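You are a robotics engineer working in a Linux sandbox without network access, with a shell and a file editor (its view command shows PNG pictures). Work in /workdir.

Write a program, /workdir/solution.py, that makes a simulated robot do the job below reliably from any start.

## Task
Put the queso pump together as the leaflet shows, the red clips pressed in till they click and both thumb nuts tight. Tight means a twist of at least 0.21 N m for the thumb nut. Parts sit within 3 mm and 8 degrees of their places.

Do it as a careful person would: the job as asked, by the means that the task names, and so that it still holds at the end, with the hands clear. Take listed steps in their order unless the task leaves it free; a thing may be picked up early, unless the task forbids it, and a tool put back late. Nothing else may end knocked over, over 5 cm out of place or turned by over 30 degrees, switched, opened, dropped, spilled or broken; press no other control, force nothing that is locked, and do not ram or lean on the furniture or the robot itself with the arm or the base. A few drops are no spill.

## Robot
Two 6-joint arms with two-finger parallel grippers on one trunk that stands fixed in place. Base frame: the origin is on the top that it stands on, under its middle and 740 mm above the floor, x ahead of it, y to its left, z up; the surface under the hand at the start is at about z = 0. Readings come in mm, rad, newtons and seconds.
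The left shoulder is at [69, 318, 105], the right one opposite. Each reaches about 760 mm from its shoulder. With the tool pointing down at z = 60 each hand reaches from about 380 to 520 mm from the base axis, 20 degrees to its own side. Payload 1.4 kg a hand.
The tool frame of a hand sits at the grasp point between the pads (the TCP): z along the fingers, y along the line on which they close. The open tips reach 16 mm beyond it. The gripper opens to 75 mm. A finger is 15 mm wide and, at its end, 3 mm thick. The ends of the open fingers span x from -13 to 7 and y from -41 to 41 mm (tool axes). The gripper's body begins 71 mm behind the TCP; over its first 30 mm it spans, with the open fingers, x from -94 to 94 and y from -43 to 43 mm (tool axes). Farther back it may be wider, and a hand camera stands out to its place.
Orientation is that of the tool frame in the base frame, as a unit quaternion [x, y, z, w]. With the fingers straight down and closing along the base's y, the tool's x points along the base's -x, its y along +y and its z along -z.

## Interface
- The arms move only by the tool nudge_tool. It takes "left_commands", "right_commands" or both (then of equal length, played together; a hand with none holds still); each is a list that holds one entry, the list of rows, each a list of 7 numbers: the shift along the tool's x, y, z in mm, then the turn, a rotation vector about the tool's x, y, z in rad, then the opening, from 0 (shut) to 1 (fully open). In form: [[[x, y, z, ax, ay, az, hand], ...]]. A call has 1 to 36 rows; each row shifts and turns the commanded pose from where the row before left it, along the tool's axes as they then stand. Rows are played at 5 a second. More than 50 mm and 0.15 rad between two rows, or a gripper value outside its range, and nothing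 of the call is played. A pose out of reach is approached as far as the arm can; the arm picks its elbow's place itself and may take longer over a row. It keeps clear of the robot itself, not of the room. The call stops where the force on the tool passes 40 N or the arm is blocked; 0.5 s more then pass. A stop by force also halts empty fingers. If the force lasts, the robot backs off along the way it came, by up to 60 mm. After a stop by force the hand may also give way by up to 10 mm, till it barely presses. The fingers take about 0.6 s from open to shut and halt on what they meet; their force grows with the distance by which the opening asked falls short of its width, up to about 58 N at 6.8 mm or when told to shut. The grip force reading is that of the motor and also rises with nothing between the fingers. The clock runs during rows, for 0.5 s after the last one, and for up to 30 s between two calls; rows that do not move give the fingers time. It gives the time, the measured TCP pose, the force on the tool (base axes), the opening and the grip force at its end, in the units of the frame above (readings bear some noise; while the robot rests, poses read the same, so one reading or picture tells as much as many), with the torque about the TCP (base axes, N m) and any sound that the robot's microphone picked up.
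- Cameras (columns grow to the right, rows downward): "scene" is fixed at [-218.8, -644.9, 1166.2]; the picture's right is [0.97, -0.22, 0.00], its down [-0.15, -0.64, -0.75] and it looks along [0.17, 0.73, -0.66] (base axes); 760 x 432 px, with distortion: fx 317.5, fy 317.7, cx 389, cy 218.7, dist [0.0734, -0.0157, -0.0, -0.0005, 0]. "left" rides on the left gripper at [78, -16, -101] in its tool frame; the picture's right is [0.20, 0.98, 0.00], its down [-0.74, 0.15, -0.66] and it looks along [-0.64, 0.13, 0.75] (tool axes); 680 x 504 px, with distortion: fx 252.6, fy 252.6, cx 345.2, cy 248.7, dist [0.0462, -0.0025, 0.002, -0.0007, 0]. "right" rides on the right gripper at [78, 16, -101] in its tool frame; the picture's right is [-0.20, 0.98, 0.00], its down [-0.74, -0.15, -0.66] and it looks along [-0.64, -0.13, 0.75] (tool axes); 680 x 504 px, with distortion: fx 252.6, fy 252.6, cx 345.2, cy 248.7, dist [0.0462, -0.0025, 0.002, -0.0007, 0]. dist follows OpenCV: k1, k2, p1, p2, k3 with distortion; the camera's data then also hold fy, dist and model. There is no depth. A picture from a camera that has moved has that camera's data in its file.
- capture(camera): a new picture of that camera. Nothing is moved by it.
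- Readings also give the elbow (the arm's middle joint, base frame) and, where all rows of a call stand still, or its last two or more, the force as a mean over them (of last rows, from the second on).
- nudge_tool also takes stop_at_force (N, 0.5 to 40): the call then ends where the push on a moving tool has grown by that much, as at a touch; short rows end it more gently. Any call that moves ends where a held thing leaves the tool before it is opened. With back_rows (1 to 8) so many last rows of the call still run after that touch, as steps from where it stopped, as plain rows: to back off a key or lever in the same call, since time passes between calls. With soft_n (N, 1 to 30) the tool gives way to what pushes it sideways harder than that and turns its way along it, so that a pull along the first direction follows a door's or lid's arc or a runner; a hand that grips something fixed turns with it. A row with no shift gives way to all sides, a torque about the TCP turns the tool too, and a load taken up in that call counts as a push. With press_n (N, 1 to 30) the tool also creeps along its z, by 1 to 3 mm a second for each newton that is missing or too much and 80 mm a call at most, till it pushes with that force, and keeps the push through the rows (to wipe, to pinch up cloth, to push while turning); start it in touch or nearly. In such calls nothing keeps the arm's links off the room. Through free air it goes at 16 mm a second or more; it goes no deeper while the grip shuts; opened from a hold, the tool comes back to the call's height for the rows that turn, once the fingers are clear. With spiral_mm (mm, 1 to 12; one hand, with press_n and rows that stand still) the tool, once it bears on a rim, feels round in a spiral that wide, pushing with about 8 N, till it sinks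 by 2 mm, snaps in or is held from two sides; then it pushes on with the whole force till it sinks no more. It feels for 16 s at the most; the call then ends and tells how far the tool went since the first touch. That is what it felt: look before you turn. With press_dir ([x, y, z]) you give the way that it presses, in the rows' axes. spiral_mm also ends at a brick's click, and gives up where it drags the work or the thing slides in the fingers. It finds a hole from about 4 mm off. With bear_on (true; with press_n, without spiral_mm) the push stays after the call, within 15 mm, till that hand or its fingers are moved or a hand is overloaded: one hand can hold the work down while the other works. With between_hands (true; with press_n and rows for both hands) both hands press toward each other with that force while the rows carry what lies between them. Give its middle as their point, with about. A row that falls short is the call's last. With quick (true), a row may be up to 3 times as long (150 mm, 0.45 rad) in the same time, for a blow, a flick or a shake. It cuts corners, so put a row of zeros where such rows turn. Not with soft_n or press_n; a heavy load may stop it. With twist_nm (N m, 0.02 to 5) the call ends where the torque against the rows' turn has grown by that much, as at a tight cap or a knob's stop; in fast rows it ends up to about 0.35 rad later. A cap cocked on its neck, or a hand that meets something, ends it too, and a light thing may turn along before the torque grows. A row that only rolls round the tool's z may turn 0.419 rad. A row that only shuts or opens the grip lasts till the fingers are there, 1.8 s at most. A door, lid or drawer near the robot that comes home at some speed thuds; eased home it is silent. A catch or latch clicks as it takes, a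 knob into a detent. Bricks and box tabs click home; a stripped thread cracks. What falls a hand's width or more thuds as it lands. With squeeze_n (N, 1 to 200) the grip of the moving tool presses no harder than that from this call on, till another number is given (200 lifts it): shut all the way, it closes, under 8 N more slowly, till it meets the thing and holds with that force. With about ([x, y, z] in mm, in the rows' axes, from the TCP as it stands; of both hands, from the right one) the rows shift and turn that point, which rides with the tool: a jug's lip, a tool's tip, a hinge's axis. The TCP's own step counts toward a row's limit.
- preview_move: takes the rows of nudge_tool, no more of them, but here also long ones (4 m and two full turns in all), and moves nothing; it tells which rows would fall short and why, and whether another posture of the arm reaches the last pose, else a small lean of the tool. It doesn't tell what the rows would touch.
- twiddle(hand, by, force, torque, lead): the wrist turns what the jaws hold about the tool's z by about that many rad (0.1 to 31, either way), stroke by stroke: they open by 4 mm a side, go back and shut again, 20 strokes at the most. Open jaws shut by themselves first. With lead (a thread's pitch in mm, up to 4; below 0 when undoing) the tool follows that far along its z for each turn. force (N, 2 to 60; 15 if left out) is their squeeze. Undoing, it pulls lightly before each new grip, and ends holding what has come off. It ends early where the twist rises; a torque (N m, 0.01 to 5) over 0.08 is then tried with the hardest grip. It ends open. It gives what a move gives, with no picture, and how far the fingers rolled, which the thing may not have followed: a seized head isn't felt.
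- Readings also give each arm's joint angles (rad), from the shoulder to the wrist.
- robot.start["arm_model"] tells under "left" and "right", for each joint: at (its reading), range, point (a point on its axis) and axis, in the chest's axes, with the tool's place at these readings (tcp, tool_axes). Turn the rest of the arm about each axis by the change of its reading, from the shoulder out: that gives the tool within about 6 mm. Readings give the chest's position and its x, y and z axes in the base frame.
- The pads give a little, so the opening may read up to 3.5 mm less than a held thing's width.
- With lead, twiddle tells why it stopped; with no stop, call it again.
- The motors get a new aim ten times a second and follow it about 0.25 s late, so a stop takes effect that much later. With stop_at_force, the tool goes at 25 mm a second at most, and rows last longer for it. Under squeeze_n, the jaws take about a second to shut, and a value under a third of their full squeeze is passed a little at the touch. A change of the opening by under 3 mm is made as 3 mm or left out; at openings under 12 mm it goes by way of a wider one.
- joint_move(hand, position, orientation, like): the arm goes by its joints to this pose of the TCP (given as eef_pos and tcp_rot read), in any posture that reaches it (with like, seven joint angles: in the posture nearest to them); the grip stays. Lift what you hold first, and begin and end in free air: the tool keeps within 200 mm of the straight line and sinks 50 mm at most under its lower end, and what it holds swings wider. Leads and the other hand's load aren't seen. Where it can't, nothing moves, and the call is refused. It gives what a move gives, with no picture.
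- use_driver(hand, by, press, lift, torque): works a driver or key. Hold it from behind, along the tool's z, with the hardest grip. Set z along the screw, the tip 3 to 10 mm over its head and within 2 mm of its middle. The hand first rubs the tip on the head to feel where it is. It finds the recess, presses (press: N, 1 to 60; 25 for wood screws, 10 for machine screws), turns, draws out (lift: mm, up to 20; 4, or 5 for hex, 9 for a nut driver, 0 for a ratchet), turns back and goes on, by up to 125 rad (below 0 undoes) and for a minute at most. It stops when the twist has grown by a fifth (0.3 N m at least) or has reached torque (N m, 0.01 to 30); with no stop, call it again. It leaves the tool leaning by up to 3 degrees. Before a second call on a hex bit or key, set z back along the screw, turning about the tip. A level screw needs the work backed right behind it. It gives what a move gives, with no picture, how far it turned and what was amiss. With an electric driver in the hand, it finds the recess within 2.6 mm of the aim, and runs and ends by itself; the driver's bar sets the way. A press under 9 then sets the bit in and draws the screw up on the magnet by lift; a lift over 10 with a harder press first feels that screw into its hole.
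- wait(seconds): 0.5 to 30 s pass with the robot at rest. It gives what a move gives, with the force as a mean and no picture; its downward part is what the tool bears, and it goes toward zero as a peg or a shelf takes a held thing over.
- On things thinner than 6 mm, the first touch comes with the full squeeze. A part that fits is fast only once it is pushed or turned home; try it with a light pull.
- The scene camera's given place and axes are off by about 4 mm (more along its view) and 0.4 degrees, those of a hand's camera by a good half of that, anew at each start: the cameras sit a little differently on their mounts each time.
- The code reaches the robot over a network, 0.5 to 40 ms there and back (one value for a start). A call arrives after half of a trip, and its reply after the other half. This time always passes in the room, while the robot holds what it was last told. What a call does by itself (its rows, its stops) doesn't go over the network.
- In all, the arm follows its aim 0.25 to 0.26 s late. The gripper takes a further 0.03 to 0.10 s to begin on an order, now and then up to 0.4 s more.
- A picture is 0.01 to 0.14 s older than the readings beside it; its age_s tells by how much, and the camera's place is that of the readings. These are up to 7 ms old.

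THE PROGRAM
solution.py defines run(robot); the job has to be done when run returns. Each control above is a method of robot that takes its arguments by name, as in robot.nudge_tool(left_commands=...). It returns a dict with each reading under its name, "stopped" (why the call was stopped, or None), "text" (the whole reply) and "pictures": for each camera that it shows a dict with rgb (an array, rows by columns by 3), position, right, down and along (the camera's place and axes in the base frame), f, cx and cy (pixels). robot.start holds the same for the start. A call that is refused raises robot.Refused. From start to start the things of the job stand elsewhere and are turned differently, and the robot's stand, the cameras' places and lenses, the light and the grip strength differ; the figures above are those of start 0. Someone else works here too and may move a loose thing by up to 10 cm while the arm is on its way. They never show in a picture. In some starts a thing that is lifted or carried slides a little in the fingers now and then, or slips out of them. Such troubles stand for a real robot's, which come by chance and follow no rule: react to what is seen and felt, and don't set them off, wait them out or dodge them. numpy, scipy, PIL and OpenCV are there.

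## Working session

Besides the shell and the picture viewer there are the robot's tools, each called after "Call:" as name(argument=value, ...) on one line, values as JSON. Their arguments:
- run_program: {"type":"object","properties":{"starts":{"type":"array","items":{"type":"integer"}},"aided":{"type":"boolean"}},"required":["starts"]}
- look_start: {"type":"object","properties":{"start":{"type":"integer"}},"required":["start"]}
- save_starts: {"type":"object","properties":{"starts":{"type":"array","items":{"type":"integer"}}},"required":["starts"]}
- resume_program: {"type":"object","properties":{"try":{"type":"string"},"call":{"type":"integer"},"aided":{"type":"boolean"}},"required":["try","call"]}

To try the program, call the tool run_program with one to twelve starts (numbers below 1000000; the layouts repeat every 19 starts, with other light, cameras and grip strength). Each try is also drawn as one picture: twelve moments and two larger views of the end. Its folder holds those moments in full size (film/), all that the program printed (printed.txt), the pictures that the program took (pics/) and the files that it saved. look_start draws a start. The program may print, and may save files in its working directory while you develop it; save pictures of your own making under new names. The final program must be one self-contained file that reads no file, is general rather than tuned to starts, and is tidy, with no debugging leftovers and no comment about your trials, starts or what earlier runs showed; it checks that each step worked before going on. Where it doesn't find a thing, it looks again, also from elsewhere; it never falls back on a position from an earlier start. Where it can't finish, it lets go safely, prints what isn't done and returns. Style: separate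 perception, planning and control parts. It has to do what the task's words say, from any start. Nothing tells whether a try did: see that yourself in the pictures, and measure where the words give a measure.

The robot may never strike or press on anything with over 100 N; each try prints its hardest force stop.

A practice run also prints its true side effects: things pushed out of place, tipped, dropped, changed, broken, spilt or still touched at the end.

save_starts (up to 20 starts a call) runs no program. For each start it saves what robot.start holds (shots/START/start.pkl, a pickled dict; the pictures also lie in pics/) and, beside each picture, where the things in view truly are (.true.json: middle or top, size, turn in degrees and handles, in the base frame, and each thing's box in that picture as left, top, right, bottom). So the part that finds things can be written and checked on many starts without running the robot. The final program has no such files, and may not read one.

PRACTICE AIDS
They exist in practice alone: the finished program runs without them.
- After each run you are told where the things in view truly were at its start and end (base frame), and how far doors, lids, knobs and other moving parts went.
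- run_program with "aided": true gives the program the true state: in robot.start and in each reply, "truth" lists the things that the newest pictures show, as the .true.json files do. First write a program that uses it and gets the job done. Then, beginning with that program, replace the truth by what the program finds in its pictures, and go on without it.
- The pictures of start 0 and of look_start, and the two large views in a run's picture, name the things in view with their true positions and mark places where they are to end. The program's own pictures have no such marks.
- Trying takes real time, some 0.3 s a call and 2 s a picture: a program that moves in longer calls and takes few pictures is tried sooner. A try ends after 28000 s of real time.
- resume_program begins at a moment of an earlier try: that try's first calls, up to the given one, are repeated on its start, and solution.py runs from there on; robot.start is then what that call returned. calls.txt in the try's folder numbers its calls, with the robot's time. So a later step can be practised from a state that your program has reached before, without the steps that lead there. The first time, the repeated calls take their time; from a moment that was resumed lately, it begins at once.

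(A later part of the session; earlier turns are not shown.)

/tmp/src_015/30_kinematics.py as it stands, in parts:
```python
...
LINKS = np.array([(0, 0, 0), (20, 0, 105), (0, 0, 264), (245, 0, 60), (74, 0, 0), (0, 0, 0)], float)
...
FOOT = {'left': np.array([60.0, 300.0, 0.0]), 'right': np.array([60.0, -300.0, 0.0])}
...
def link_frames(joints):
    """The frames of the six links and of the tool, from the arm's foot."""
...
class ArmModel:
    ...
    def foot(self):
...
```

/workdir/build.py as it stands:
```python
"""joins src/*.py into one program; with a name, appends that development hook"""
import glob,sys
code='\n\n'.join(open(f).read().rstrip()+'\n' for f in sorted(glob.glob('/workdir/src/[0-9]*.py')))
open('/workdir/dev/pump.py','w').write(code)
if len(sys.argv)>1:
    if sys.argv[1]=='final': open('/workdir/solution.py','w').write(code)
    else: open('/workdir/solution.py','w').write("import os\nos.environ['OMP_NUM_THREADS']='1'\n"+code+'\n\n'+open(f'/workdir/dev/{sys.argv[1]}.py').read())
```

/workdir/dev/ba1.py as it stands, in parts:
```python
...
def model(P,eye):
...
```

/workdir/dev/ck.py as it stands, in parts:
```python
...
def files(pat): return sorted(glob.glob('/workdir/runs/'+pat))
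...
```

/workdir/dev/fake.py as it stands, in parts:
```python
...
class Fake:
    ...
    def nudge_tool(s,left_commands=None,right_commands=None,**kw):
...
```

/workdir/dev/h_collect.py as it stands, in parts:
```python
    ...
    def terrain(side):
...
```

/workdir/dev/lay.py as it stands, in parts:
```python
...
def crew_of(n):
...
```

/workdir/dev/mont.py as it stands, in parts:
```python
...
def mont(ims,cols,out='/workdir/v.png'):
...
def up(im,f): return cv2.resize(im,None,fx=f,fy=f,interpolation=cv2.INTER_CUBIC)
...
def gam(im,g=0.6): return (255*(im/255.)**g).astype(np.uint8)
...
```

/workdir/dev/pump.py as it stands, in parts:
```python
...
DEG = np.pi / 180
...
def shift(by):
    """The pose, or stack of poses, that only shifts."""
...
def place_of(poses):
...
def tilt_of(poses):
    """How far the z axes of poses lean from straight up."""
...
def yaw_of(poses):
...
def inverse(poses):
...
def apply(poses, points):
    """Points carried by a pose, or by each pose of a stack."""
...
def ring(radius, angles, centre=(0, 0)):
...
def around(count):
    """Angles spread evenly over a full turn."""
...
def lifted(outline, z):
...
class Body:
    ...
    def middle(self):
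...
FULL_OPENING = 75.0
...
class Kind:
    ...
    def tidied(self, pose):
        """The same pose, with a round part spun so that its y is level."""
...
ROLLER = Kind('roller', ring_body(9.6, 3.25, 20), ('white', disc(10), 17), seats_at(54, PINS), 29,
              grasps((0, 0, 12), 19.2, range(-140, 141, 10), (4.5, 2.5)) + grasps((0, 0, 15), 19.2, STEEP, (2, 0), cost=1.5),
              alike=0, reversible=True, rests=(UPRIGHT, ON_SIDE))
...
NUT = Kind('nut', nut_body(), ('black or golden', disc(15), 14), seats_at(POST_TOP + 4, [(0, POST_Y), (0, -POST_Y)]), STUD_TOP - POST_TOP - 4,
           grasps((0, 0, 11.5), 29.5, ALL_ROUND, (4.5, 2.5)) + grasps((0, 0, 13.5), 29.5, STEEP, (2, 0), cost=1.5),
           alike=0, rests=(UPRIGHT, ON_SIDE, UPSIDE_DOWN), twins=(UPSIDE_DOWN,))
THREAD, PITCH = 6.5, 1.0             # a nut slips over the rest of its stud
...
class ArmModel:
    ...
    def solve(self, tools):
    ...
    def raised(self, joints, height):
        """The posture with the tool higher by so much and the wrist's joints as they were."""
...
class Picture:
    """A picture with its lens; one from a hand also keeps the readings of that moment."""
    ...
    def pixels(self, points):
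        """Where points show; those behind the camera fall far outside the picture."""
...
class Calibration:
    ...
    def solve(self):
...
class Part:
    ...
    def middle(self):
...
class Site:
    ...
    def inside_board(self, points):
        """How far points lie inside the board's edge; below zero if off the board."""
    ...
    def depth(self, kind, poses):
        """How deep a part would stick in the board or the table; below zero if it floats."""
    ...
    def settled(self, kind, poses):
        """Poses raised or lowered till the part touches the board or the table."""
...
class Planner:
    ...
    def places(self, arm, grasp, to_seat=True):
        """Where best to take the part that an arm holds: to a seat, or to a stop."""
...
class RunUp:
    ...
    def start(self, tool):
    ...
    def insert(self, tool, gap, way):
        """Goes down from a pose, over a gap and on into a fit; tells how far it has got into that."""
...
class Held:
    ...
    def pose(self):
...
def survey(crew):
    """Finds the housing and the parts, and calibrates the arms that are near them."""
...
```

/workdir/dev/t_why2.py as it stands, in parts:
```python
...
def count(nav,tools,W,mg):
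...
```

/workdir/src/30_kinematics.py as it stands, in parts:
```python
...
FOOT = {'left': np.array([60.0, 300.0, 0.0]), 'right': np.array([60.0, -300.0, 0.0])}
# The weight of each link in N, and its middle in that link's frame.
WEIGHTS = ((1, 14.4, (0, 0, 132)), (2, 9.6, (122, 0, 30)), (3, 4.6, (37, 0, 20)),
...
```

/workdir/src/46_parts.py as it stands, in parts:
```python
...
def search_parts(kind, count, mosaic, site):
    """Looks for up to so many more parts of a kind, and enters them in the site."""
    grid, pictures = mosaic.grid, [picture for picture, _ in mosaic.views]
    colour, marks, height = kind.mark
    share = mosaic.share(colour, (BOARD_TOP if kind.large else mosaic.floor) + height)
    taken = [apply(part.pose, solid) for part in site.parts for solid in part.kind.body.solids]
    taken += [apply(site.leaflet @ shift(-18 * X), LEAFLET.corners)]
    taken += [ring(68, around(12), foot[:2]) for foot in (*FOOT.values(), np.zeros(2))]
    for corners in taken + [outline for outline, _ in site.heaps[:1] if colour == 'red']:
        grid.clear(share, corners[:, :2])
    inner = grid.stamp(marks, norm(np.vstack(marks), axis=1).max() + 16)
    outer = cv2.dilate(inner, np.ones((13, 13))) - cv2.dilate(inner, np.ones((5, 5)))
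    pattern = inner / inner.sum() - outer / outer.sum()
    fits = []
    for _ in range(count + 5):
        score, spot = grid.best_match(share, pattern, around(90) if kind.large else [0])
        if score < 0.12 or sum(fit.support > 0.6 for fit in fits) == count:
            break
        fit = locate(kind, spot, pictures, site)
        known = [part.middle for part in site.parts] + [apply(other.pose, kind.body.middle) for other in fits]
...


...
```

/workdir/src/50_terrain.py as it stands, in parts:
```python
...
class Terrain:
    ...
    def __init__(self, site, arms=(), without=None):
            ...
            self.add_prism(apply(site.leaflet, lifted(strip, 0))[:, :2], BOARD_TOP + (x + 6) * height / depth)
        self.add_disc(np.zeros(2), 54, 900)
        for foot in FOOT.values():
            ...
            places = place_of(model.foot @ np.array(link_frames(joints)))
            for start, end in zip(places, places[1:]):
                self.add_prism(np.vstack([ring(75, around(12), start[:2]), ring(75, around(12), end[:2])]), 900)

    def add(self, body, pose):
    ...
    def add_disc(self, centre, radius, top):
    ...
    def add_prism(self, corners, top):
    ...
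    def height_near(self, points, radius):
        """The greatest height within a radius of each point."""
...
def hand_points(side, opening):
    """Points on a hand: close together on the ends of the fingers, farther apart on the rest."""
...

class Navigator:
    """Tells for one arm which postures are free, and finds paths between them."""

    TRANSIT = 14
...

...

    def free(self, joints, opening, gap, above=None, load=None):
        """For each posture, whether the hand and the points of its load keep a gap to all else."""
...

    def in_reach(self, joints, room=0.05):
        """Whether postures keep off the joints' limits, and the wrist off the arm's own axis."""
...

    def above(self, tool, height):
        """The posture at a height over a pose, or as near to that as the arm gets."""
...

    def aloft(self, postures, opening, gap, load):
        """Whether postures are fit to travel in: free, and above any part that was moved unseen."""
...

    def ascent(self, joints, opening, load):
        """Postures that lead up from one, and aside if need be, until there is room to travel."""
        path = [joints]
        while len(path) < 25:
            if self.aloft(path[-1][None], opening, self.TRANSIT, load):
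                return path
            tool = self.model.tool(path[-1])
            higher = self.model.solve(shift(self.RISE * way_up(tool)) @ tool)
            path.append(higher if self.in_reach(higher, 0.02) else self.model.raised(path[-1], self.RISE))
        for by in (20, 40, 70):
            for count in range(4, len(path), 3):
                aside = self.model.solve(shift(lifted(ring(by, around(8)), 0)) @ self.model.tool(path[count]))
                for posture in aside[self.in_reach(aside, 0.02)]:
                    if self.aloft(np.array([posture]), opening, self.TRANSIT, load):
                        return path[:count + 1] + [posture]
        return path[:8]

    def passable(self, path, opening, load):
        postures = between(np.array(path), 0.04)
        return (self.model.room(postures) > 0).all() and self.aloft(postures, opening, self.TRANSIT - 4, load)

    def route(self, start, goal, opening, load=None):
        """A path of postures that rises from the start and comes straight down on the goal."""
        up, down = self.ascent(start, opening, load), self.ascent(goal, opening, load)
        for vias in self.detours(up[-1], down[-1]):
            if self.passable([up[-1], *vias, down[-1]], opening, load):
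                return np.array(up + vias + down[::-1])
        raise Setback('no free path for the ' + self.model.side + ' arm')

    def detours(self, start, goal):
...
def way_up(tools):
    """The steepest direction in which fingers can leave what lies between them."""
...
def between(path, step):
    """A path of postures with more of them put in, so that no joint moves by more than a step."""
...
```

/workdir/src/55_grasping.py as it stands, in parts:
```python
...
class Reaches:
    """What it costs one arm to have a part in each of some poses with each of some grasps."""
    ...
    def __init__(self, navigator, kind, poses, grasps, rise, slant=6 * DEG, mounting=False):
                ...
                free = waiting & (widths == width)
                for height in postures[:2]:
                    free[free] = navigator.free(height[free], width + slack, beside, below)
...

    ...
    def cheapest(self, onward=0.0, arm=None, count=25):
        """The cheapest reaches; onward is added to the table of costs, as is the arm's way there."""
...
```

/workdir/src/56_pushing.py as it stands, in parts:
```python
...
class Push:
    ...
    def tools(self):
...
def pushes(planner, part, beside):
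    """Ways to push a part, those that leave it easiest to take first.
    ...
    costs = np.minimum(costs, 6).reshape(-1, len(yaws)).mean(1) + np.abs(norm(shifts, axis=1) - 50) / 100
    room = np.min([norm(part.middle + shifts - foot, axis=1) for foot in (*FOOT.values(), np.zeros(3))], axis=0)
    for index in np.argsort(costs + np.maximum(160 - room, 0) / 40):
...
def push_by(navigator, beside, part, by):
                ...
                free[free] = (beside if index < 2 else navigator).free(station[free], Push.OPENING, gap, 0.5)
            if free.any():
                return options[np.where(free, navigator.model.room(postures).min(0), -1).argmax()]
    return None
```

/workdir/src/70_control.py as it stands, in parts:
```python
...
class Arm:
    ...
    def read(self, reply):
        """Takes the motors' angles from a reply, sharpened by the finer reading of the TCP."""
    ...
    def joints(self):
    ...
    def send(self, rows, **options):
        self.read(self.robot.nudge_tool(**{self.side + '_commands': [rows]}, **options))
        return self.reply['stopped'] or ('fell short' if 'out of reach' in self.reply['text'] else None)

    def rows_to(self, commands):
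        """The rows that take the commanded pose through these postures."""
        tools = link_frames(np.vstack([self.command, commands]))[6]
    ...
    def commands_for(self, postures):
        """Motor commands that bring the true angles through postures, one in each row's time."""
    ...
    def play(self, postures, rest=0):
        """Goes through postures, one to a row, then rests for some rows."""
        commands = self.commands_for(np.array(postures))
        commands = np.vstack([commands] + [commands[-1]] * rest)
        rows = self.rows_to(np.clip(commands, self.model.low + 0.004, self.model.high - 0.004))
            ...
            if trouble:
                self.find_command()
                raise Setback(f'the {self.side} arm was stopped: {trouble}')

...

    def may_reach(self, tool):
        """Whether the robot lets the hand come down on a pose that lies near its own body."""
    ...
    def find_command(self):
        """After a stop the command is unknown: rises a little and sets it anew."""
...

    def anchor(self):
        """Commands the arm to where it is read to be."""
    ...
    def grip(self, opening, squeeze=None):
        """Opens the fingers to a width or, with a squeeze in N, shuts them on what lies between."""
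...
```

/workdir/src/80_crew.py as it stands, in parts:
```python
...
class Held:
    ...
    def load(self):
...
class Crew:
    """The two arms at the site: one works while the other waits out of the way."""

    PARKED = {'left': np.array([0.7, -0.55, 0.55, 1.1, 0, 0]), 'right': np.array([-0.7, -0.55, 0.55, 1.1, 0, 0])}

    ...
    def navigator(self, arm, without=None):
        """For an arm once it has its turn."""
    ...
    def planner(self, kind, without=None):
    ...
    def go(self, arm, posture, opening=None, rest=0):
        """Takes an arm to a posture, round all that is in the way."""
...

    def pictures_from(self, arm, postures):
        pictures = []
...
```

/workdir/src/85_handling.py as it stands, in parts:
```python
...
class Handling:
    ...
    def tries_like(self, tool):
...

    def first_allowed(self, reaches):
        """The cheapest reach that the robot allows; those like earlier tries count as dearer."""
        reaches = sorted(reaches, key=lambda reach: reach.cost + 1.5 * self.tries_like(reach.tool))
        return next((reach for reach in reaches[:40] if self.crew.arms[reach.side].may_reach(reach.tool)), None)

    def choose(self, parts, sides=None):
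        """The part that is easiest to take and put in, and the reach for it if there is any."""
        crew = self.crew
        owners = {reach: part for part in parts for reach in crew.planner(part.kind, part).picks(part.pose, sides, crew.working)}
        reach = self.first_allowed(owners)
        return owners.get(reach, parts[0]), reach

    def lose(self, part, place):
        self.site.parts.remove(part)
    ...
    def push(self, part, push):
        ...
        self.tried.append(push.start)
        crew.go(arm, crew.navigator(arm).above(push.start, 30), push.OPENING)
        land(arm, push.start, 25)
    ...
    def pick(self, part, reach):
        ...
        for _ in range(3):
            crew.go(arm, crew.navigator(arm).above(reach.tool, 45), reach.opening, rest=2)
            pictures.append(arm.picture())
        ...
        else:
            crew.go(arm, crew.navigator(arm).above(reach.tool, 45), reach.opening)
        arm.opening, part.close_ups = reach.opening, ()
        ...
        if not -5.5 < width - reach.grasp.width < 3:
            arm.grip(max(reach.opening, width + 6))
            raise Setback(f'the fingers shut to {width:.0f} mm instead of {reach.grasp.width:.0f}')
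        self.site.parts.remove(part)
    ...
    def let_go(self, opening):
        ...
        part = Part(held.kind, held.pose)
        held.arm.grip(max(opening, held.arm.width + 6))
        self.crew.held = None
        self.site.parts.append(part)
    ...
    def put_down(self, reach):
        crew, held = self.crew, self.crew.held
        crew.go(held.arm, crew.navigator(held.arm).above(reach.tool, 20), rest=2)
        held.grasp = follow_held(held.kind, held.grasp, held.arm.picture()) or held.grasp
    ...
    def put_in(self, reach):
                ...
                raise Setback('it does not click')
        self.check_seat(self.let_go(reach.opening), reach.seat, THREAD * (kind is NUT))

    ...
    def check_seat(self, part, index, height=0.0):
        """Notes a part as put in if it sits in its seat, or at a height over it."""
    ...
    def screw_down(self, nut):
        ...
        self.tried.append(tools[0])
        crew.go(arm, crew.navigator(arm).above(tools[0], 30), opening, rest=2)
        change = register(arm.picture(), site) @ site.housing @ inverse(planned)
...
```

View /workdir/v.png

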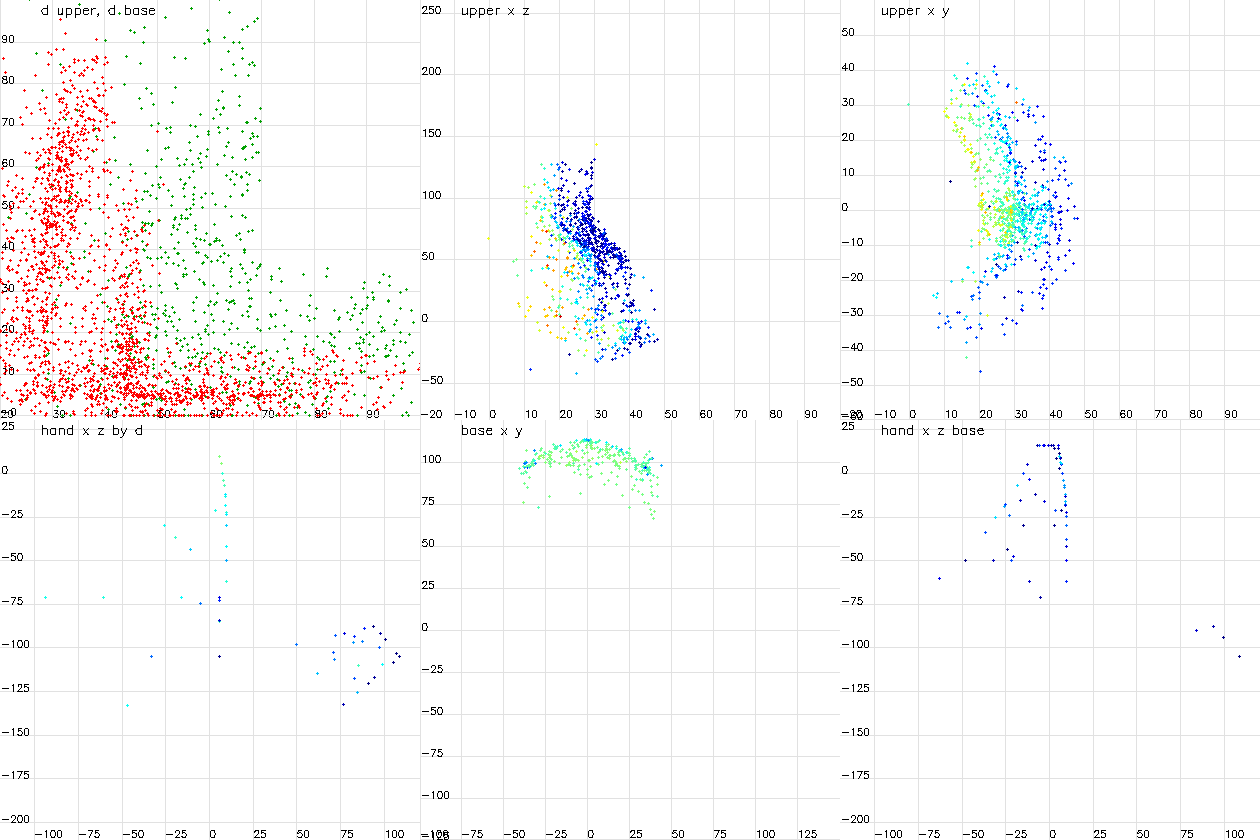

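```bash
cd /workdir; cp -r src /tmp/src_016; python3 - <<'E'
import re
def sub(f,a,b,n=1):
    s=open('src/'+f).read(); assert s.count(a)>=1,(f,a); open('src/'+f,'w').write(s.replace(a,b) if n==0 else s.replace(a,b,n))
sub('50_terrain.py','''            for start, end in zip(places, places[1:]):
                self.add_prism(np.vstack([ring(75, around(12), start[:2]), ring(75, around(12), end[:2])]), 900)
''','''            for start, end, radius in zip(places[1:], places[2:], (42, 75, 75, 75, 100)):
                self.add_prism(np.vstack([ring(radius, around(16), place[:2]) for place in (start, end)]), 900)
''')
sub('50_terrain.py','''        if free.any():
            on_upper_arm = apply(inverse(frames[1][free]) @ frames[6][free], rest[::3])
            on_upper_arm[..., 2] -= np.clip(on_upper_arm[..., 2], 0, LINKS[2, 2])
            free[free] = norm(on_upper_arm, axis=-1).min(-1) > 42 + gap / 2
        return free
''','''        near = free & (norm(place_of(frames[6])[:, None, :2] - PILLARS, axis=2).min(1) < 290)
        if near.any():
            hand = np.vstack([ends[::12], rest[::2]])
            free[near] = (clear_of_robot(self.model.side, joints[near] - self.model.errors[:6], hand, 2 + gap / 2)
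                          & clear_of_robot(self.model.side, joints[near], hand, -4))
        return free
''')
sub('50_terrain.py','''class Navigator:''','''def clear_of_robot(side, joints, hand, gap):
    """For each posture, whether the points of a hand keep out of the room that the robot's body claims.

    The robot itself judges this by its motors' angles, and won't go on where it finds otherwise.
    """
    frames = link_frames(joints)
    x, y, z = np.moveaxis(apply((inverse(frames[1]) @ frames[6]).astype('f4'), hand), -1, 0)
    along_arm = np.clip(z, -10, LINKS[2, 2])
    clear = np.sqrt(x ** 2 + y ** 2 + (z - along_arm) ** 2) > np.interp(along_arm, (30, 80), (48, 41)) + gap
    x, y, z = np.moveaxis(apply(frames[6].astype('f4'), hand) + FOOT[side], -1, 0)
    clear &= np.hypot(x, y) > MAST + gap
    aside = np.abs(y) - FOOT['left'][1]
    x = x - FOOT[side][0]
    clear &= (np.abs(x) > 43 + gap) | (np.abs(aside) > 113 + gap) | (z > 70 + gap)
    clear &= (np.hypot(x, aside - LINKS[1, 0]) > 48 + gap) | (y * FOOT[side][1] > 0)
    return clear.all(-1)


class Navigator:''')
sub('50_terrain.py','self.add_disc(np.zeros(2), 54, 900)','self.add_disc(np.zeros(2), MAST, 900)')
sub('30_kinematics.py','''# The weight of each link''','''MAST = 54.0                          # the radius of the trunk, which stands at the origin
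PILLARS = np.array([FOOT['left'][:2], FOOT['right'][:2], (0, 0)])
# The weight of each link''')
sub('46_parts.py','[ring(68, around(12), foot[:2]) for foot in (*FOOT.values(), np.zeros(2))]','[ring(62, around(12), pillar) for pillar in PILLARS]')
sub('56_pushing.py','np.min([norm(part.middle + shifts - foot, axis=1) for foot in (*FOOT.values(), np.zeros(3))], axis=0)','norm((part.middle + shifts)[:, None, :2] - PILLARS, axis=2).min(1)')
sub('80_crew.py',"PARKED = {'left': np.array([0.7, -0.55, 0.55, 1.1, 0, 0]), 'right': np.array([-0.7, -0.55, 0.55, 1.1, 0, 0])}",
 "PARKED = {side: np.array([np.sign(foot[1]) * np.pi / 2, 0, -0.1, 1.35, 0, 0]) for side, foot in FOOT.items()}")
s=open('src/70_control.py').read()
a=s.index('    def may_reach'); b=s.index('    def anchor')
s=s[:a]+'''    def back_off(self, trail, trouble):
        """After a stop the command is unknown: sets it anew, and goes back a little along a trail."""
        if trouble != 'fell short':
            rise = link_frames(self.motors)[6][2, :3] * 6
            self.send([[*map(float, rise), 0, 0, 0, self.opening / FULL_OPENING]] * 3)
        self.anchor()
        reached = np.abs(trail - self.joints).max(1).argmin()
        if trouble == 'fell short' and reached:
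            commands = self.commands_for(trail[reached - 1::-1][:5])
            self.send(self.rows_to(commands)[:self.MOST_ROWS])
            self.anchor()

'''+s[b:]
s=s.replace('''        commands = self.commands_for(np.array(postures))
''','''        trail = np.vstack([self.aim, postures])
        commands = self.commands_for(trail[1:])
''').replace('''                self.find_command()
''','''                self.back_off(trail, trouble)
''').replace('''        self.read(self.robot.nudge_tool(**{self.side + '_commands': [rows]}, **options))
''','''        try:
            self.read(self.robot.nudge_tool(**{self.side + '_commands': [rows]}, **options))
        except self.robot.Refused as refusal:
            return f'refused: {refusal}'
''')
s+='''
    def release(self, opening):
        """Opens the fingers, and eases them again if they wedge between things."""
        self.grip(max(opening, self.width + 6))
        if self.width < self.opening - 2:
            self.grip(self.width - 3)
'''
open('src/70_control.py','w').write(s)
sub('85_handling.py','''    def first_allowed(self, reaches):
        """The cheapest reach that the robot allows; those like earlier tries count as dearer."""
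        reaches = sorted(reaches, key=lambda reach: reach.cost + 1.5 * self.tries_like(reach.tool))
        return next((reach for reach in reaches[:40] if self.crew.arms[reach.side].may_reach(reach.tool)), None)
''','''    def best_of(self, reaches):
        """The cheapest reach; those like earlier tries count as dearer."""
        return min(reaches, key=lambda reach: reach.cost + 1.5 * self.tries_like(reach.tool), default=None)
''')
sub('85_handling.py','first_allowed','best_of',0)
sub('85_handling.py','''        crew = self.crew
        for push in pushes(crew.planner(part.kind, part), part, crew.planner(part.kind).navigators):
            if not self.tries_like(push.start) and all(map(crew.arms[push.side].may_reach, push.tools[[0, -1]])):
                return push
        return None
''','''        options = pushes(self.crew.planner(part.kind, part), part, self.crew.planner(part.kind).navigators)
        return next((push for push in options if not self.tries_like(push.start)), None)
''')
sub('85_handling.py','        held.arm.grip(max(opening, held.arm.width + 6))\n','        held.arm.release(opening)\n')
sub('85_handling.py','            arm.grip(max(reach.opening, width + 6))\n','            arm.release(reach.opening)\n')
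sub('85_handling.py','        self.check_seat(self.let_go(reach.opening), reach.seat, THREAD * (kind is NUT))','''        part = self.let_go(min(reach.opening, held.grasp.width + 7) if kind is ROLLER else reach.opening)
        self.check_seat(part, reach.seat, THREAD * (kind is NUT))''')
E
python3 build.py; cat > /tmp/t1.py <<'E'
import sys; sys.path.insert(0,'/workdir/dev')
from ck import *
OK,B=pickle.load(open('/tmp/self.pkl','rb'))
def c(q,op,gap):
    ends,rest=hand_points('left',op); return clear_of_robot('left',q[None],np.vstack([ends[::12],rest[::2]]),gap)[0]
for gap in (0,2,3,4,6):
    print(gap,'boundary passed',sum(c(b[0],b[1],gap) for b in B if np.isfinite(b[0]).all()),'goal passed',sum(c(b[5],b[1],gap) for b in B if b[6]),'ok passed',np.mean([c(q,op,gap) for q,op in OK]))
print([len(x) for x in hand_points('left',40)])
print(link_frames(Crew.PARKED['left'])[6])
E
OMP_NUM_THREADS=1 python3 /tmp/t1.py; python3 -c "
import pickle;s=pickle.load(open('/workdir/shots/0/start.pkl','rb'));print(s['arm_model']['left']['range'])"
```

```text
0 boundary passed 45 goal passed 1 ok passed 0.6831072749691739
2 boundary passed 14 goal passed 1 ok passed 0.6041923551171393
3 boundary passed 5 goal passed 0 ok passed 0.5647348951911221
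4 boundary passed 3 goal passed 0 ok passed 0.5228113440197287
6 boundary passed 1 goal passed 0 ok passed 0.44882860665844637
[1056, 650]
[[ -0.    -1.     0.     0.  ]
 [ -0.95   0.     0.32 291.8 ]
 [ -0.32   0.    -0.95 211.24]
 [  0.     0.     0.     1.  ]]
[[-2.58309, 3.01942], [-1.53589, 2.05949], [0.0, 0.0], [0.03491, 3.05433], [-1.53589, 1.53589], [0.03491, 3.10669], [-2.05949, 2.05949]]
```

```bash
cd /workdir; python3 - <<'E'
def sub(f,a,b,n=1):
    s=open('src/'+f).read(); assert s.count(a)>=1,(f,a); open('src/'+f,'w').write(s.replace(a,b) if n==0 else s.replace(a,b,n))
s=open('src/50_terrain.py').read()
a=s.index('def clear_of_robot'); b=s.index('class Navigator')
s=s[:a]+'''def gap_to_robot(side, joints, hand):
    """For each posture, how far the points of a hand stay from the room that the robot's body claims."""
    frames = link_frames(joints)
    x, y, z = np.moveaxis(apply((inverse(frames[1]) @ frames[6]).astype('f4'), hand), -1, 0)
    along_arm = np.clip(z, -10, LINKS[2, 2])
    upper_arm = np.sqrt(x ** 2 + y ** 2 + (z - along_arm) ** 2) - np.interp(along_arm, (30, 80), (48, 41))
    x, y, z = np.moveaxis(apply(frames[6].astype('f4'), hand) + FOOT[side], -1, 0)
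    ahead, outward = x - FOOT[side][0], np.abs(y) - abs(FOOT[side][1])
    feet = np.max([np.abs(ahead) - 43, np.abs(outward) - 113, z - 70], axis=0)
    other_arm = np.where(y * FOOT[side][1] < 0, np.hypot(ahead, outward - LINKS[1, 0]) - 48, np.inf)
    return np.min([upper_arm, feet, other_arm, np.hypot(x, y) - MAST], axis=(0, -1))


'''+s[b:]
a=s.index('        near = free & (norm'); b=s.index('    def in_reach')
s=s[:a]+'''        free[free] = self.elbow_room(joints[free], opening) > 2.5 + gap / 2
        return free

    def elbow_room(self, joints, opening):
        """The hand's gap to the robot's body.  The robot judges that by its motors, and halts if there is none."""
        model, gaps = self.model, np.full(len(joints), 99.0)
        near = norm(place_of(model.tool(joints))[:, None, :2] - PILLARS, axis=2).min(1) < 290 if len(joints) else []
        if np.any(near):
            ends, rest = hand_points(model.side, round(opening))
            hand = np.vstack([ends[::12], rest[::2]])
            gaps[near] = np.minimum(gap_to_robot(model.side, joints[near] - model.errors[:6], hand),
                                    gap_to_robot(model.side, joints[near], hand) + 6)
        return gaps

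'''+s[b:]
a=s.index('    def above(self'); b=s.index('    def aloft')
s=s[:a]+'''    def above(self, tool, height, opening):
        """The posture at a height over a pose, or as near to that as the arm gets."""
        postures = self.model.solve(shift(np.outer(np.arange(0, height + 1, 5), way_up(tool))) @ tool)
        postures = postures[:max(np.cumprod(self.in_reach(postures, 0.03)).sum(), 1)]
        gaps = self.elbow_room(postures, opening)
        return postures[np.cumprod(gaps >= min(gaps[0], 4)).sum() - 1]

'''+s[b:]
a=s.index('    def ascent(self'); b=s.index('    def passable')
s=s[:a]+'''    def ascent(self, joints, opening, load):
        """Postures that lead up from one, and aside if need be, until there is room to travel."""
        path = [joints]
        while len(path) < 25:
            if self.aloft(path[-1][None], opening, self.TRANSIT, load):
                return path
            path.append(self.step_up(path[-1], opening, load))
        for by in (20, 40, 70):
            for count in range(4, len(path), 3):
                aside = self.model.solve(shift(lifted(ring(by, around(8)), 0)) @ self.model.tool(path[count]))
                for posture in aside[self.in_reach(aside, 0.02)]:
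                    if self.aloft(np.array([posture]), opening, self.TRANSIT, load):
                        return path[:count + 1] + [posture]
        return path[:8]

    def step_up(self, joints, opening, load):
        """A posture a little higher, and farther from the robot's body if that is close."""
        tool = self.model.tool(joints)
        higher = self.model.solve(shift(self.RISE * way_up(tool)) @ tool)
        if not self.in_reach(higher, 0.02):
            higher = self.model.raised(joints, self.RISE)
        if self.elbow_room(higher[None], opening)[0] > 3 + self.TRANSIT / 2:
            return higher
        aside = self.model.solve(shift(lifted(ring(self.RISE, around(8)), self.RISE / 2)) @ tool)
        aside = aside[self.in_reach(aside, 0.02)]
        options = np.vstack([higher, aside[self.free(aside, opening, 3, load=load)]])
        return options[self.elbow_room(options, opening).argmax()]

'''+s[b:]
open('src/50_terrain.py','w').write(s)
sub('55_grasping.py','for height in postures[:2]:','for height in postures[::2]:')
sub('80_crew.py','''    def pictures_from(''','''    def go_above(self, arm, tool, height, opening=None):
        self.go(arm, self.navigator(arm).above(tool, height, opening or arm.width), opening, rest=2)

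    def pictures_from(''')
f='85_handling.py'
sub(f,'crew.go(arm, crew.navigator(arm).above(push.start, 30), push.OPENING)','crew.go_above(arm, push.start, 30, push.OPENING)')
sub(f,'crew.go(arm, crew.navigator(arm).above(reach.tool, 45), reach.opening, rest=2)','crew.go_above(arm, reach.tool, 45, reach.opening)')
sub(f,'crew.go(arm, crew.navigator(arm).above(reach.tool, 45), reach.opening)','crew.go_above(arm, reach.tool, 45, reach.opening)')
sub(f,'crew.go(held.arm, crew.navigator(held.arm).above(reach.tool, 20), rest=2)','crew.go_above(held.arm, reach.tool, 20)')
sub(f,'crew.go(arm, crew.navigator(arm).above(tools[0], 30), opening, rest=2)','crew.go_above(arm, tools[0], 30, opening)')
E
python3 build.py; cat > dev/t_near.py <<'E'
"""which near-foot parts each arm can take"""
from lay import *
lean=lambda T:180-tilt_of(T)/DEG
for n in [int(a) for a in sys.argv[1:]] or range(19):
    crew,_=crew_of(n); site=crew.site; line=f'{n}'
    for p in site.parts: p.pose=site.settled(p.kind,p.pose) if site.depth(p.kind,p.pose)>1 else p.pose
    main=list(crew.ready)
    for a in crew.arms.values():
        a.aim=Crew.PARKED[a.side]; a.width=75
        if a not in crew.ready: a.model.errors[9:12]=main[0].model.errors[9:12]; crew.ready.append(a)
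    for part in site.parts:
        d=norm(part.middle[:2]-PILLARS,axis=1)
        if d.min()>185: continue
        line+=f'\n   {part.kind.name}{part.middle.round()} r{d.min():.0f}'
        pl=crew.planner(part.kind,part)
        for side in FOOT:
            t=Reaches(pl.navigators[side],part.kind,part.kind.tidied(part.pose)[None],part.kind.grasps,25,40*DEG); rs=t.cheapest()
            line+=f'  {side[0].upper()}{"" if crew.arms[side] in main else "?"} '
            if rs:
                r=rs[0]; nav=crew.navigator(crew.arms[side]); line+=f'n{np.isfinite(t.costs).sum()} c{r.cost:.1f} l{lean(r.tool):.0f} s{r.opening-r.grasp.width:.0f}'
                try: q=nav.route(Crew.PARKED[side],nav.above(r.tool,45,r.opening),r.opening); line+=f' room{nav.elbow_room(between(q,.03),r.opening).min():.0f}'
                except Setback: line+=' NOPATH'
            else: line+='-'
    print(line,flush=True)
E
OMP_NUM_THREADS=1 python3 dev/t_near.py
```

```text
0
   clip[166. 250.  14.] r117  L n2 c3.4 l1 s5 room4  R? -
   nut[187. 433.  21.] r184  L n314 c0.1 l10 s14 room24  R? -
   roller[154.  80.   9.] r174  L n330 c0.1 l10 s14 room44  R? n292 c0.1 l0 s14 room24
1
   bush[183. 277.  17.] r125  L n154 c0.1 l0 s14 room20  R -
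   clip[ 77. -53.   6.] r94  L -  R n9 c1.1 l30 s14 room16
   nut[182. -17.  21.] r183  L n210 c0.1 l10 s14 room65  R n232 c0.1 l10 s14 room77
   roller[ 181. -359.   22.] r135  L -  R n340 c0.1 l10 s14 room26
2
   clip[166. 179.  18.] r161  L n32 c0.1 l0 s14 room27  R? n25 c0.4 l10 s14 room22
   nut[133. 228.   9.] r102  L n4 c1.3 l0 s7 room3  R? n3 c2.8 l40 s12 room9
3
   clip[158. 147.  18.] r181  L n53 c0.1 l0 s14 room25  R? n17 c0.4 l10 s14 room24
   clip[165. 392.  18.] r140  L n16 c0.4 l10 s14 room28  R? -
4
   clip[157. 158.  15.] r172  L n36 c0.5 l11 s14 room23  R? n4 c1.1 l19 s14 room14
   nut[154. 389.  14.] r130  L n1 c6.8 l38 s5 room17  R? -
5
   retainer[210. 266.  21.] r153  L n102 c0.1 l10 s14 room39  R n3 c0.7 l40 s14 room40
   nut[143. -39.  12.] r148  L n1 c1.1 l14 s12 room25  R n9 c1.0 l14 s12 room23
   roller[ 168. -361.   22.] r124  L -  R n251 c0.1 l10 s14 room25
6
   clip[118. 424.   6.] r137  L n11 c0.8 l20 s14 room12  R? -
7
   nut[151. -99.   9.] r181  L n165 c0.1 l10 s14 room50  R n215 c0.1 l10 s14 room22
   roller[ 208. -370.   21.] r164  L -  R n382 c0.1 l10 s14 room36
   roller[162. 250.   9.] r113  L n10 c1.3 l30 s12 room9  R -
8
   clip[184. 367.  18.] r141  L n24 c0.4 l0 s14 room21  R? -
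   roller[159.  49.  10.] r166  L n116 c0.4 l1 s14 room19  R? n149 c0.1 l1 s14 room22
9
   clip[203. 267.  18.] r147  L n11 c2.2 l30 s7 room29  R? n3 c2.5 l40 s7 room36
   nut[175. 395.  20.] r149  L n218 c0.1 l0 s14 room20  R? -
10
   clip[140. 292.  12.] r80  L -  R? -
   roller[158.  47.   9.] r165  L n57 c0.7 l0 s12 room13  R? n63 c0.7 l0 s12 room15
11
   clip[226. 231.  17.] r180  L n35 c0.4 l0 s14 room34  R? n4 c1.0 l30 s14 room36
   nut[117. 236.   9.] r85  L -  R? -
   roller[134.  50.  10.] r143  L n228 c0.1 l10 s14 room15  R? n212 c0.1 l1 s14 room18
12
   bush[159. 150.  17.] r180  L n141 c0.1 l1 s14 room43  R n79 c0.2 l1 s14 room30
   clip[117. -63.   6.] r133  L n28 c0.1 l0 s14 room12  R n3 c3.2 l20 s5 room11
   nut[154.  64.  14.] r167  L n40 c0.4 l17 s14 room47  R n36 c0.1 l1 s14 room30
13
   clip[147. 349.  14.] r99  L -  R? -
   roller[119.  91.  10.] r150  L n295 c0.1 l1 s14 room21  R? n238 c0.1 l9 s14 room30
14
   clip[193. 349.  18.] r141  L n3 c1.0 l20 s12 room17  R? -
   nut[173. 429.  21.] r171  L n314 c0.1 l10 s14 room25  R? -
15
   clip[182. 248.  18.] r133  L n19 c0.1 l0 s14 room14  R? n4 c1.0 l30 s14 room30
   nut[165. 441.  20.] r176  L n320 c0.1 l10 s14 room27  R? -
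16
   rotor[204. 360.  31.] r156  L n28 c0.1 l1 s14 room23  R -
   nut[163. -61.  15.] r174  L n4 c0.4 l0 s14 room13  R n28 c0.7 l30 s14 room7
   roller[ 164. -278.   10.] r107  L -  R n1 c5.3 l30 s5 room10
17
18
   clip[174. 359.  18.] r128  L n8 c1.3 l0 s7 room22  R? -
   nut[161. 220.  21.] r129  L n251 c0.1 l0 s14 room36  R? n81 c0.2 l20 s14 room21
   roller[164.  13.  10.] r164  L n100 c0.1 l10 s14 room60  R? n113 c0.1 l10 s14 room57
```

```bash
cd /workdir; sed -i 's/(42, 75, 75, 75, 100)/(42, 42, 60, 60, 100)/' src/50_terrain.py; python3 build.py; OMP_NUM_THREADS=1 python3 dev/t_near.py 0 2 4 10 11 13 14 16 18 | grep -v 'r1[5-9]'; cat > /tmp/t2.py <<'E'
import sys; sys.path.insert(0,'/workdir/dev')
from lay import *
for n in (0,10,11,13):
    crew,_=crew_of(n); site=crew.site; main=crew.ready[0]
    for a in crew.arms.values():
        a.aim=Crew.PARKED[a.side]; a.width=75
        if a not in crew.ready: a.model.errors[9:12]=main.model.errors[9:12]; crew.ready.append(a)
    part=min(site.parts,key=lambda p:norm(p.middle[:2]-PILLARS[0])); k=part.kind
    print(n,k.name,part.middle.round(),'foot',place_of(main.model.foot).round(),'board edge',site.inside_board(part.middle).round(),'\n',part.pose[:3,:3].round(2))
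    nav=crew.navigator(crew.arms['right'],part)
    tools=((k.tidied(part.pose)@k.symmetries)[:,None]@np.array([g.pose for g in k.grasps])).reshape(-1,4,4); w=np.tile([g.width for g in k.grasps],len(k.symmetries))
    lean,tip=np.pi-tilt_of(tools),np.arcsin(np.abs(tools[:,2,1]).clip(0,1)); ok=(lean<62*DEG)&(tip<40*DEG); tools,w,lean,tip=tools[ok],w[ok],lean[ok],tip[ok]
    q=nav.model.solve(tools); r=nav.in_reach(q); print(' cand',len(q),'reach',r.sum())
    for i in np.nonzero(r)[0][:14]:
        T=tools[i]; ends,rest=hand_points('right',round(w[i]+5)); f=link_frames(q[i]); 
        e=apply(T,ends); h=apply(T,rest); be=e[:,2]<=nav.terrain.height_near(e,1)+.3; bh=h[:,2]<=nav.terrain.height_near(h,7)+2.3
        print(f'  w{w[i]:.0f} lean{lean[i]/DEG:.0f} tip{tip[i]/DEG:.0f} z',T[:3,2].round(1),'y',T[:3,1].round(1),'room',nav.elbow_room(q[i][None],w[i]+5).round(),'ends',be.sum(),e[be].mean(0).round() if be.any() else '','rest',bh.sum(),h[bh].mean(0).round() if bh.any() else '')
E
OMP_NUM_THREADS=1 python3 /tmp/t2.py
```

```text
0
   clip[166. 250.  14.] r117  L n2 c3.4 l1 s5 room4  R? -
2
   nut[133. 228.   9.] r102  L n4 c1.3 l0 s7 room3  R? n5 c2.8 l40 s12 room9
4
   nut[154. 389.  14.] r130  L n1 c6.8 l38 s5 room17  R? -
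10
   clip[140. 292.  12.] r80  L -  R? n1 c4.7 l39 s5 room11
11
   nut[117. 236.   9.] r85  L -  R? -
   roller[134.  50.  10.] r143  L n228 c0.1 l10 s14 room15  R? n212 c0.1 l1 s14 room18
13
   clip[147. 349.  14.] r99  L -  R? -
14
   clip[193. 349.  18.] r141  L n3 c1.0 l20 s12 room17  R? -
16
   roller[ 164. -278.   10.] r107  L -  R n1 c5.3 l30 s5 room10
18
   clip[174. 359.  18.] r128  L n8 c1.3 l0 s7 room22  R? -
   nut[161. 220.  21.] r129  L n251 c0.1 l0 s14 room36  R? n101 c0.2 l20 s14 room22
0 clip [166. 250.  10.] foot [ 57. 300.   2.] board edge -9.0 
 [[-0.51  0.83 -0.25]
 [-0.12  0.22  0.97]
 [ 0.85  0.52 -0.01]]
 cand 142 reach 35
  w33 lean61 tip0 z [ 0.9  0.2 -0.5] y [-0.2  1.  -0. ] room [-32.] ends 3 [174. 230.  11.] rest 151 [ 46. 235.  24.]
  w33 lean61 tip0 z [ 0.9  0.2 -0.5] y [-0.2  1.  -0. ] room [-31.] ends 0  rest 153 [ 47. 236.  25.]
  w33 lean61 tip0 z [ 0.9  0.2 -0.5] y [-0.2  1.  -0. ] room [-29.] ends 0  rest 152 [ 46. 236.  26.]
  w33 lean51 tip0 z [ 0.8  0.2 -0.6] y [-0.2  1.  -0. ] room [-32.] ends 5 [175. 230.  11.] rest 82 [ 41. 236.  33.]
  w33 lean51 tip0 z [ 0.8  0.2 -0.6] y [-0.2  1.  -0. ] room [-31.] ends 1 [173. 229.  11.] rest 81 [ 43. 236.  34.]
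  w33 lean51 tip0 z [ 0.8  0.2 -0.6] y [-0.2  1.  -0. ] room [-30.] ends 0  rest 78 [ 42. 237.  35.]
  w33 lean41 tip0 z [ 0.6  0.2 -0.8] y [-0.2  1.  -0. ] room [-25.] ends 7 [175. 231.  11.] rest 40 [ 45. 238.  46.]
  w33 lean31 tip0 z [ 0.5  0.1 -0.9] y [ 0.2 -1.   0. ] room [-32.] ends 8 [176. 231.  10.] rest 77 [ 72. 246.  45.]
  w33 lean31 tip0 z [ 0.5  0.1 -0.9] y [ 0.2 -1.   0. ] room [-31.] ends 5 [175. 231.  12.] rest 74 [ 71. 246.  46.]
  w33 lean31 tip0 z [ 0.5  0.1 -0.9] y [ 0.2 -1.   0. ] room [-29.] ends 0  rest 76 [ 72. 246.  47.]
  w33 lean41 tip0 z [ 0.6  0.2 -0.8] y [ 0.2 -1.   0. ] room [-40.] ends 6 [175. 231.  11.] rest 117 [ 66. 241.  37.]
  w33 lean41 tip0 z [ 0.6  0.2 -0.8] y [ 0.2 -1.   0. ] room [-39.] ends 2 [173. 231.  11.] rest 108 [ 66. 244.  38.]
  w33 lean41 tip0 z [ 0.6  0.2 -0.8] y [ 0.2 -1.   0. ] room [-40.] ends 0  rest 106 [ 66. 244.  39.]
  w33 lean51 tip0 z [ 0.8  0.2 -0.6] y [ 0.2 -1.   0. ] room [-40.] ends 5 [174. 231.  10.] rest 164 [ 62. 238.  26.]
10 clip [140. 292.   8.] foot [ 61. 300.  -2.] board edge -18.0 
 [[ 0.31 -0.69  0.66]
 [ 0.01  0.69  0.72]
 [-0.95 -0.21  0.22]]
 cand 156 reach 10
  w32 lean54 tip12 z [ 0.7  0.5 -0.6] y [-0.7  0.7 -0.2] room [-44.] ends 105 [105. 299.  25.] rest 238 [ 65. 271.  67.]
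  w32 lean54 tip12 z [ 0.7  0.5 -0.6] y [-0.7  0.7 -0.2] room [-44.] ends 112 [100. 300.  29.] rest 233 [ 65. 271.  69.]
  w32 lean54 tip12 z [ 0.7  0.5 -0.6] y [-0.7  0.7 -0.2] room [-43.] ends 129 [ 97. 300.  32.] rest 230 [ 64. 271.  70.]
  w32 lean54 tip12 z [ 0.7  0.5 -0.6] y [-0.7  0.7 -0.2] room [-45.] ends 139 [ 96. 299.  33.] rest 222 [ 64. 271.  71.]
  w33 lean39 tip13 z [-0.3  0.5 -0.8] y [-0.7 -0.7 -0.2] room [2.] ends 15 [147. 292.   6.] rest 0 
  w33 lean39 tip13 z [-0.3  0.5 -0.8] y [-0.7 -0.7 -0.2] room [3.] ends 10 [150. 294.   7.] rest 0 
  w33 lean39 tip13 z [-0.3  0.5 -0.8] y [-0.7 -0.7 -0.2] room [3.] ends 6 [158. 303.  11.] rest 0 
  w33 lean30 tip13 z [-0.2  0.5 -0.9] y [-0.7 -0.7 -0.2] room [-12.] ends 13 [145. 290.   5.] rest 21 [ 91. 286. 109.]
  w33 lean30 tip13 z [-0.2  0.5 -0.9] y [-0.7 -0.7 -0.2] room [-11.] ends 7 [154. 298.   9.] rest 16 [ 90. 289. 118.]
  w33 lean30 tip13 z [-0.2  0.5 -0.9] y [-0.7 -0.7 -0.2] room [-10.] ends 5 [158. 303.  12.] rest 15 [ 90. 290. 124.]
11 nut [117. 236.   8.] foot [ 63. 300.  -1.] board edge -38.0 
 [[ 0.96  0.29  0.  ]
 [-0.29  0.96  0.  ]
 [-0.   -0.    1.  ]]
 cand 1152 reach 211
  w30 lean60 tip0 z [ 0.8  0.2 -0.5] y [-0.2  1.  -0. ] room [-42.] ends 437 [ 88. 243.  31.] rest 133 [ 33. 235.  34.]
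  w30 lean60 tip0 z [ 0.8  0.2 -0.5] y [-0.2  1.  -0. ] room [-42.] ends 478 [ 87. 241.  31.] rest 123 [ 31. 236.  34.]
  w30 lean50 tip0 z [ 0.7  0.2 -0.6] y [-0.2  1.  -0. ] room [-35.] ends 331 [ 89. 244.  32.] rest 82 [ 51. 242.  52.]
  w30 lean50 tip0 z [ 0.7  0.2 -0.6] y [-0.2  1.  -0. ] room [-33.] ends 359 [ 88. 243.  33.] rest 65 [ 72. 246.  65.]
  w30 lean40 tip0 z [ 0.6  0.1 -0.8] y [-0.2  1.  -0. ] room [-27.] ends 244 [ 90. 246.  35.] rest 47 [ 77. 252.  71.]
  w30 lean40 tip0 z [ 0.6  0.1 -0.8] y [-0.2  1.  -0. ] room [-28.] ends 272 [ 90. 244.  36.] rest 45 [ 75. 252.  73.]
  w30 lean50 tip0 z [ 0.7  0.2 -0.6] y [-0.2  1.  -0. ] room [-33.] ends 358 [ 88. 242.  35.] rest 57 [ 70. 248.  68.]
  w30 lean50 tip0 z [ 0.7  0.2 -0.6] y [-0.2  1.  -0. ] room [-34.] ends 381 [ 87. 241.  36.] rest 49 [ 70. 249.  69.]
  w30 lean40 tip0 z [ 0.6  0.1 -0.8] y [-0.2  1.  -0. ] room [-29.] ends 269 [ 89. 244.  37.] rest 37 [ 75. 253.  77.]
  w30 lean40 tip0 z [ 0.6  0.1 -0.8] y [-0.2  1.  -0. ] room [-28.] ends 288 [ 89. 243.  38.] rest 35 [ 75. 254.  79.]
  w30 lean60 tip0 z [ 0.8  0.4 -0.5] y [-0.5  0.9 -0. ] room [-41.] ends 409 [ 86. 244.  31.] rest 96 [ 26. 208.  20.]
  w30 lean60 tip0 z [ 0.8  0.4 -0.5] y [-0.5  0.9 -0. ] room [-40.] ends 424 [ 85. 243.  31.] rest 91 [ 24. 207.  20.]
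  w30 lean50 tip0 z [ 0.7  0.4 -0.6] y [-0.5  0.9 -0. ] room [-35.] ends 330 [ 87. 245.  33.] rest 54 [ 45. 219.  36.]
  w30 lean50 tip0 z [ 0.7  0.4 -0.6] y [-0.5  0.9 -0. ] room [-34.] ends 352 [ 86. 244.  34.] rest 36 [ 74. 234.  52.]
13 clip [147. 349.  11.] foot [ 62. 300.  -3.] board edge -10.0 
 [[-0.4   0.64  0.66]
 [ 0.01 -0.72  0.7 ]
 [ 0.92  0.29  0.27]]
 cand 156 reach 0
```

```bash
cd /workdir; cat > /tmp/t3.py <<'E'
import sys; sys.path.insert(0,'/workdir/dev')
from ck import *
out={}
for f in files('01[3-6]_start*/ck_*survey.pkl'):
    n=int(f.split('/')[-2].split('start')[1])
    try: crew=load(f).crew
    except Exception as e: continue
    site=crew.site; l=f'{f.split("/")[-2]}'
    for a in crew.ready:
        back=inverse(a.model.foot); l+=f' {a.side[0]} foot{place_of(a.model.foot).round()} edge{apply(back,apply(site.board,(-270,0,0)))[0]:.0f}'
        for p in site.parts:
            m=apply(back,p.middle)
            if norm(m[:2])<135: l+=f' {p.kind.name}{m.round()}t{tilt_of(p.pose)/DEG:.0f}y{yaw_of(p.pose)/DEG:.0f}'
    out.setdefault(n%19,[]).append(l)
for k in sorted(out):
    for l in out[k]: print(k,l)
E
OMP_NUM_THREADS=1 python3 /tmp/t3.py
```

```text
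0 016_start19 l foot[ 57. 300.   1.] edge117 clip[109. -51.  11.]t91y-107
1 015_start1 r foot[  60. -300.   -0.] edge106 l foot[ 68. 300.  -1.] edge98 bush[116. -23.  17.]t0y77
2 016_start21 l foot[ 62. 300.  -3.] edge97 nut[ 70. -72.  10.]t0y-18
3 015_start3 l foot[ 60. 299.  -0.] edge84
3 016_start22 l foot[ 60. 299.  -0.] edge84
5 015_start5 r foot[  64. -300.   -5.] edge92 roller[104. -62.  23.]t0y-5 l foot[ 52. 299.  -1.] edge103
7 016_start26 r foot[  55. -301.    2.] edge127 l foot[ 72. 297.  -0.] edge110 roller[ 86. -46.   8.]t90y21
8 015_start8 l foot[ 57. 301.   2.] edge123
8 016_start27 l foot[ 57. 301.   2.] edge122
9 015_start9 l foot[ 62. 300.  -3.] edge97
9 016_start28 l foot[ 62. 300.  -2.] edge97
10 016_start29 l foot[ 61. 300.  -1.] edge95 clip[81. -9. 10.]t77y-146
11 015_start11 l foot[ 63. 300.  -1.] edge92 nut[ 53. -64.   9.]t0y-17
12 015_start12 r foot[  59. -300.   -5.] edge105 l foot[ 61. 295.  -2.] edge104
13 015_start13 l foot[ 62. 300.  -3.] edge94 clip[84. 49. 13.]t74y-151
13 016_start32 l foot[ 62. 300.  -1.] edge94 clip[84. 49. 13.]t73y29
14 015_start14 l foot[ 59. 300.   0.] edge102
14 016_start33 l foot[ 59. 300.  -1.] edge102
15 015_start15 l foot[ 59. 300.   1.] edge101 clip[123. -53.  13.]t90y145
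16 016_start35 l foot[ 56. 301.   9.] edge95 r foot[  82. -297.    1.] edge70 roller[82. 19. 11.]t2y-11
17 015_start17 l foot[ 59. 300.  -1.] edge109
17 016_start36 l foot[ 60. 300.  -0.] edge109
18 015_start18 l foot[ 62. 300.  -2.] edge95 clip[112.  60.  17.]t90y-100 nut[100. -80.  21.]t0y-30
```

```bash
cd /workdir; cat > /tmp/t4.py <<'E'
import sys; sys.path.insert(0,'/workdir/dev')
from ck import *
ims=[]
for n in (0,1,10,11,13,16):
    s=pickle.load(open(f'/workdir/shots/{n}/start.pkl','rb')); p=Picture(s['pictures']['scene'])
    im=up(gam(np.ascontiguousarray(p.rgb[:,:,::-1]),.8),2)
    for side in FOOT:
        q=Crew.PARKED[side]; pts=place_of(np.array(link_frames(q)))+FOOT[side]; pts=np.vstack([pts,pts[-1]*(1,1,0)])
        cv2.polylines(im,[(p.pixels(pts)*2).astype('i4')],False,(0,255,0),1)
    ims.append(im[250:,500:1300])
mont(ims,3)
E
OMP_NUM_THREADS=1 python3 /tmp/t4.py
```

```text
(no output)
```

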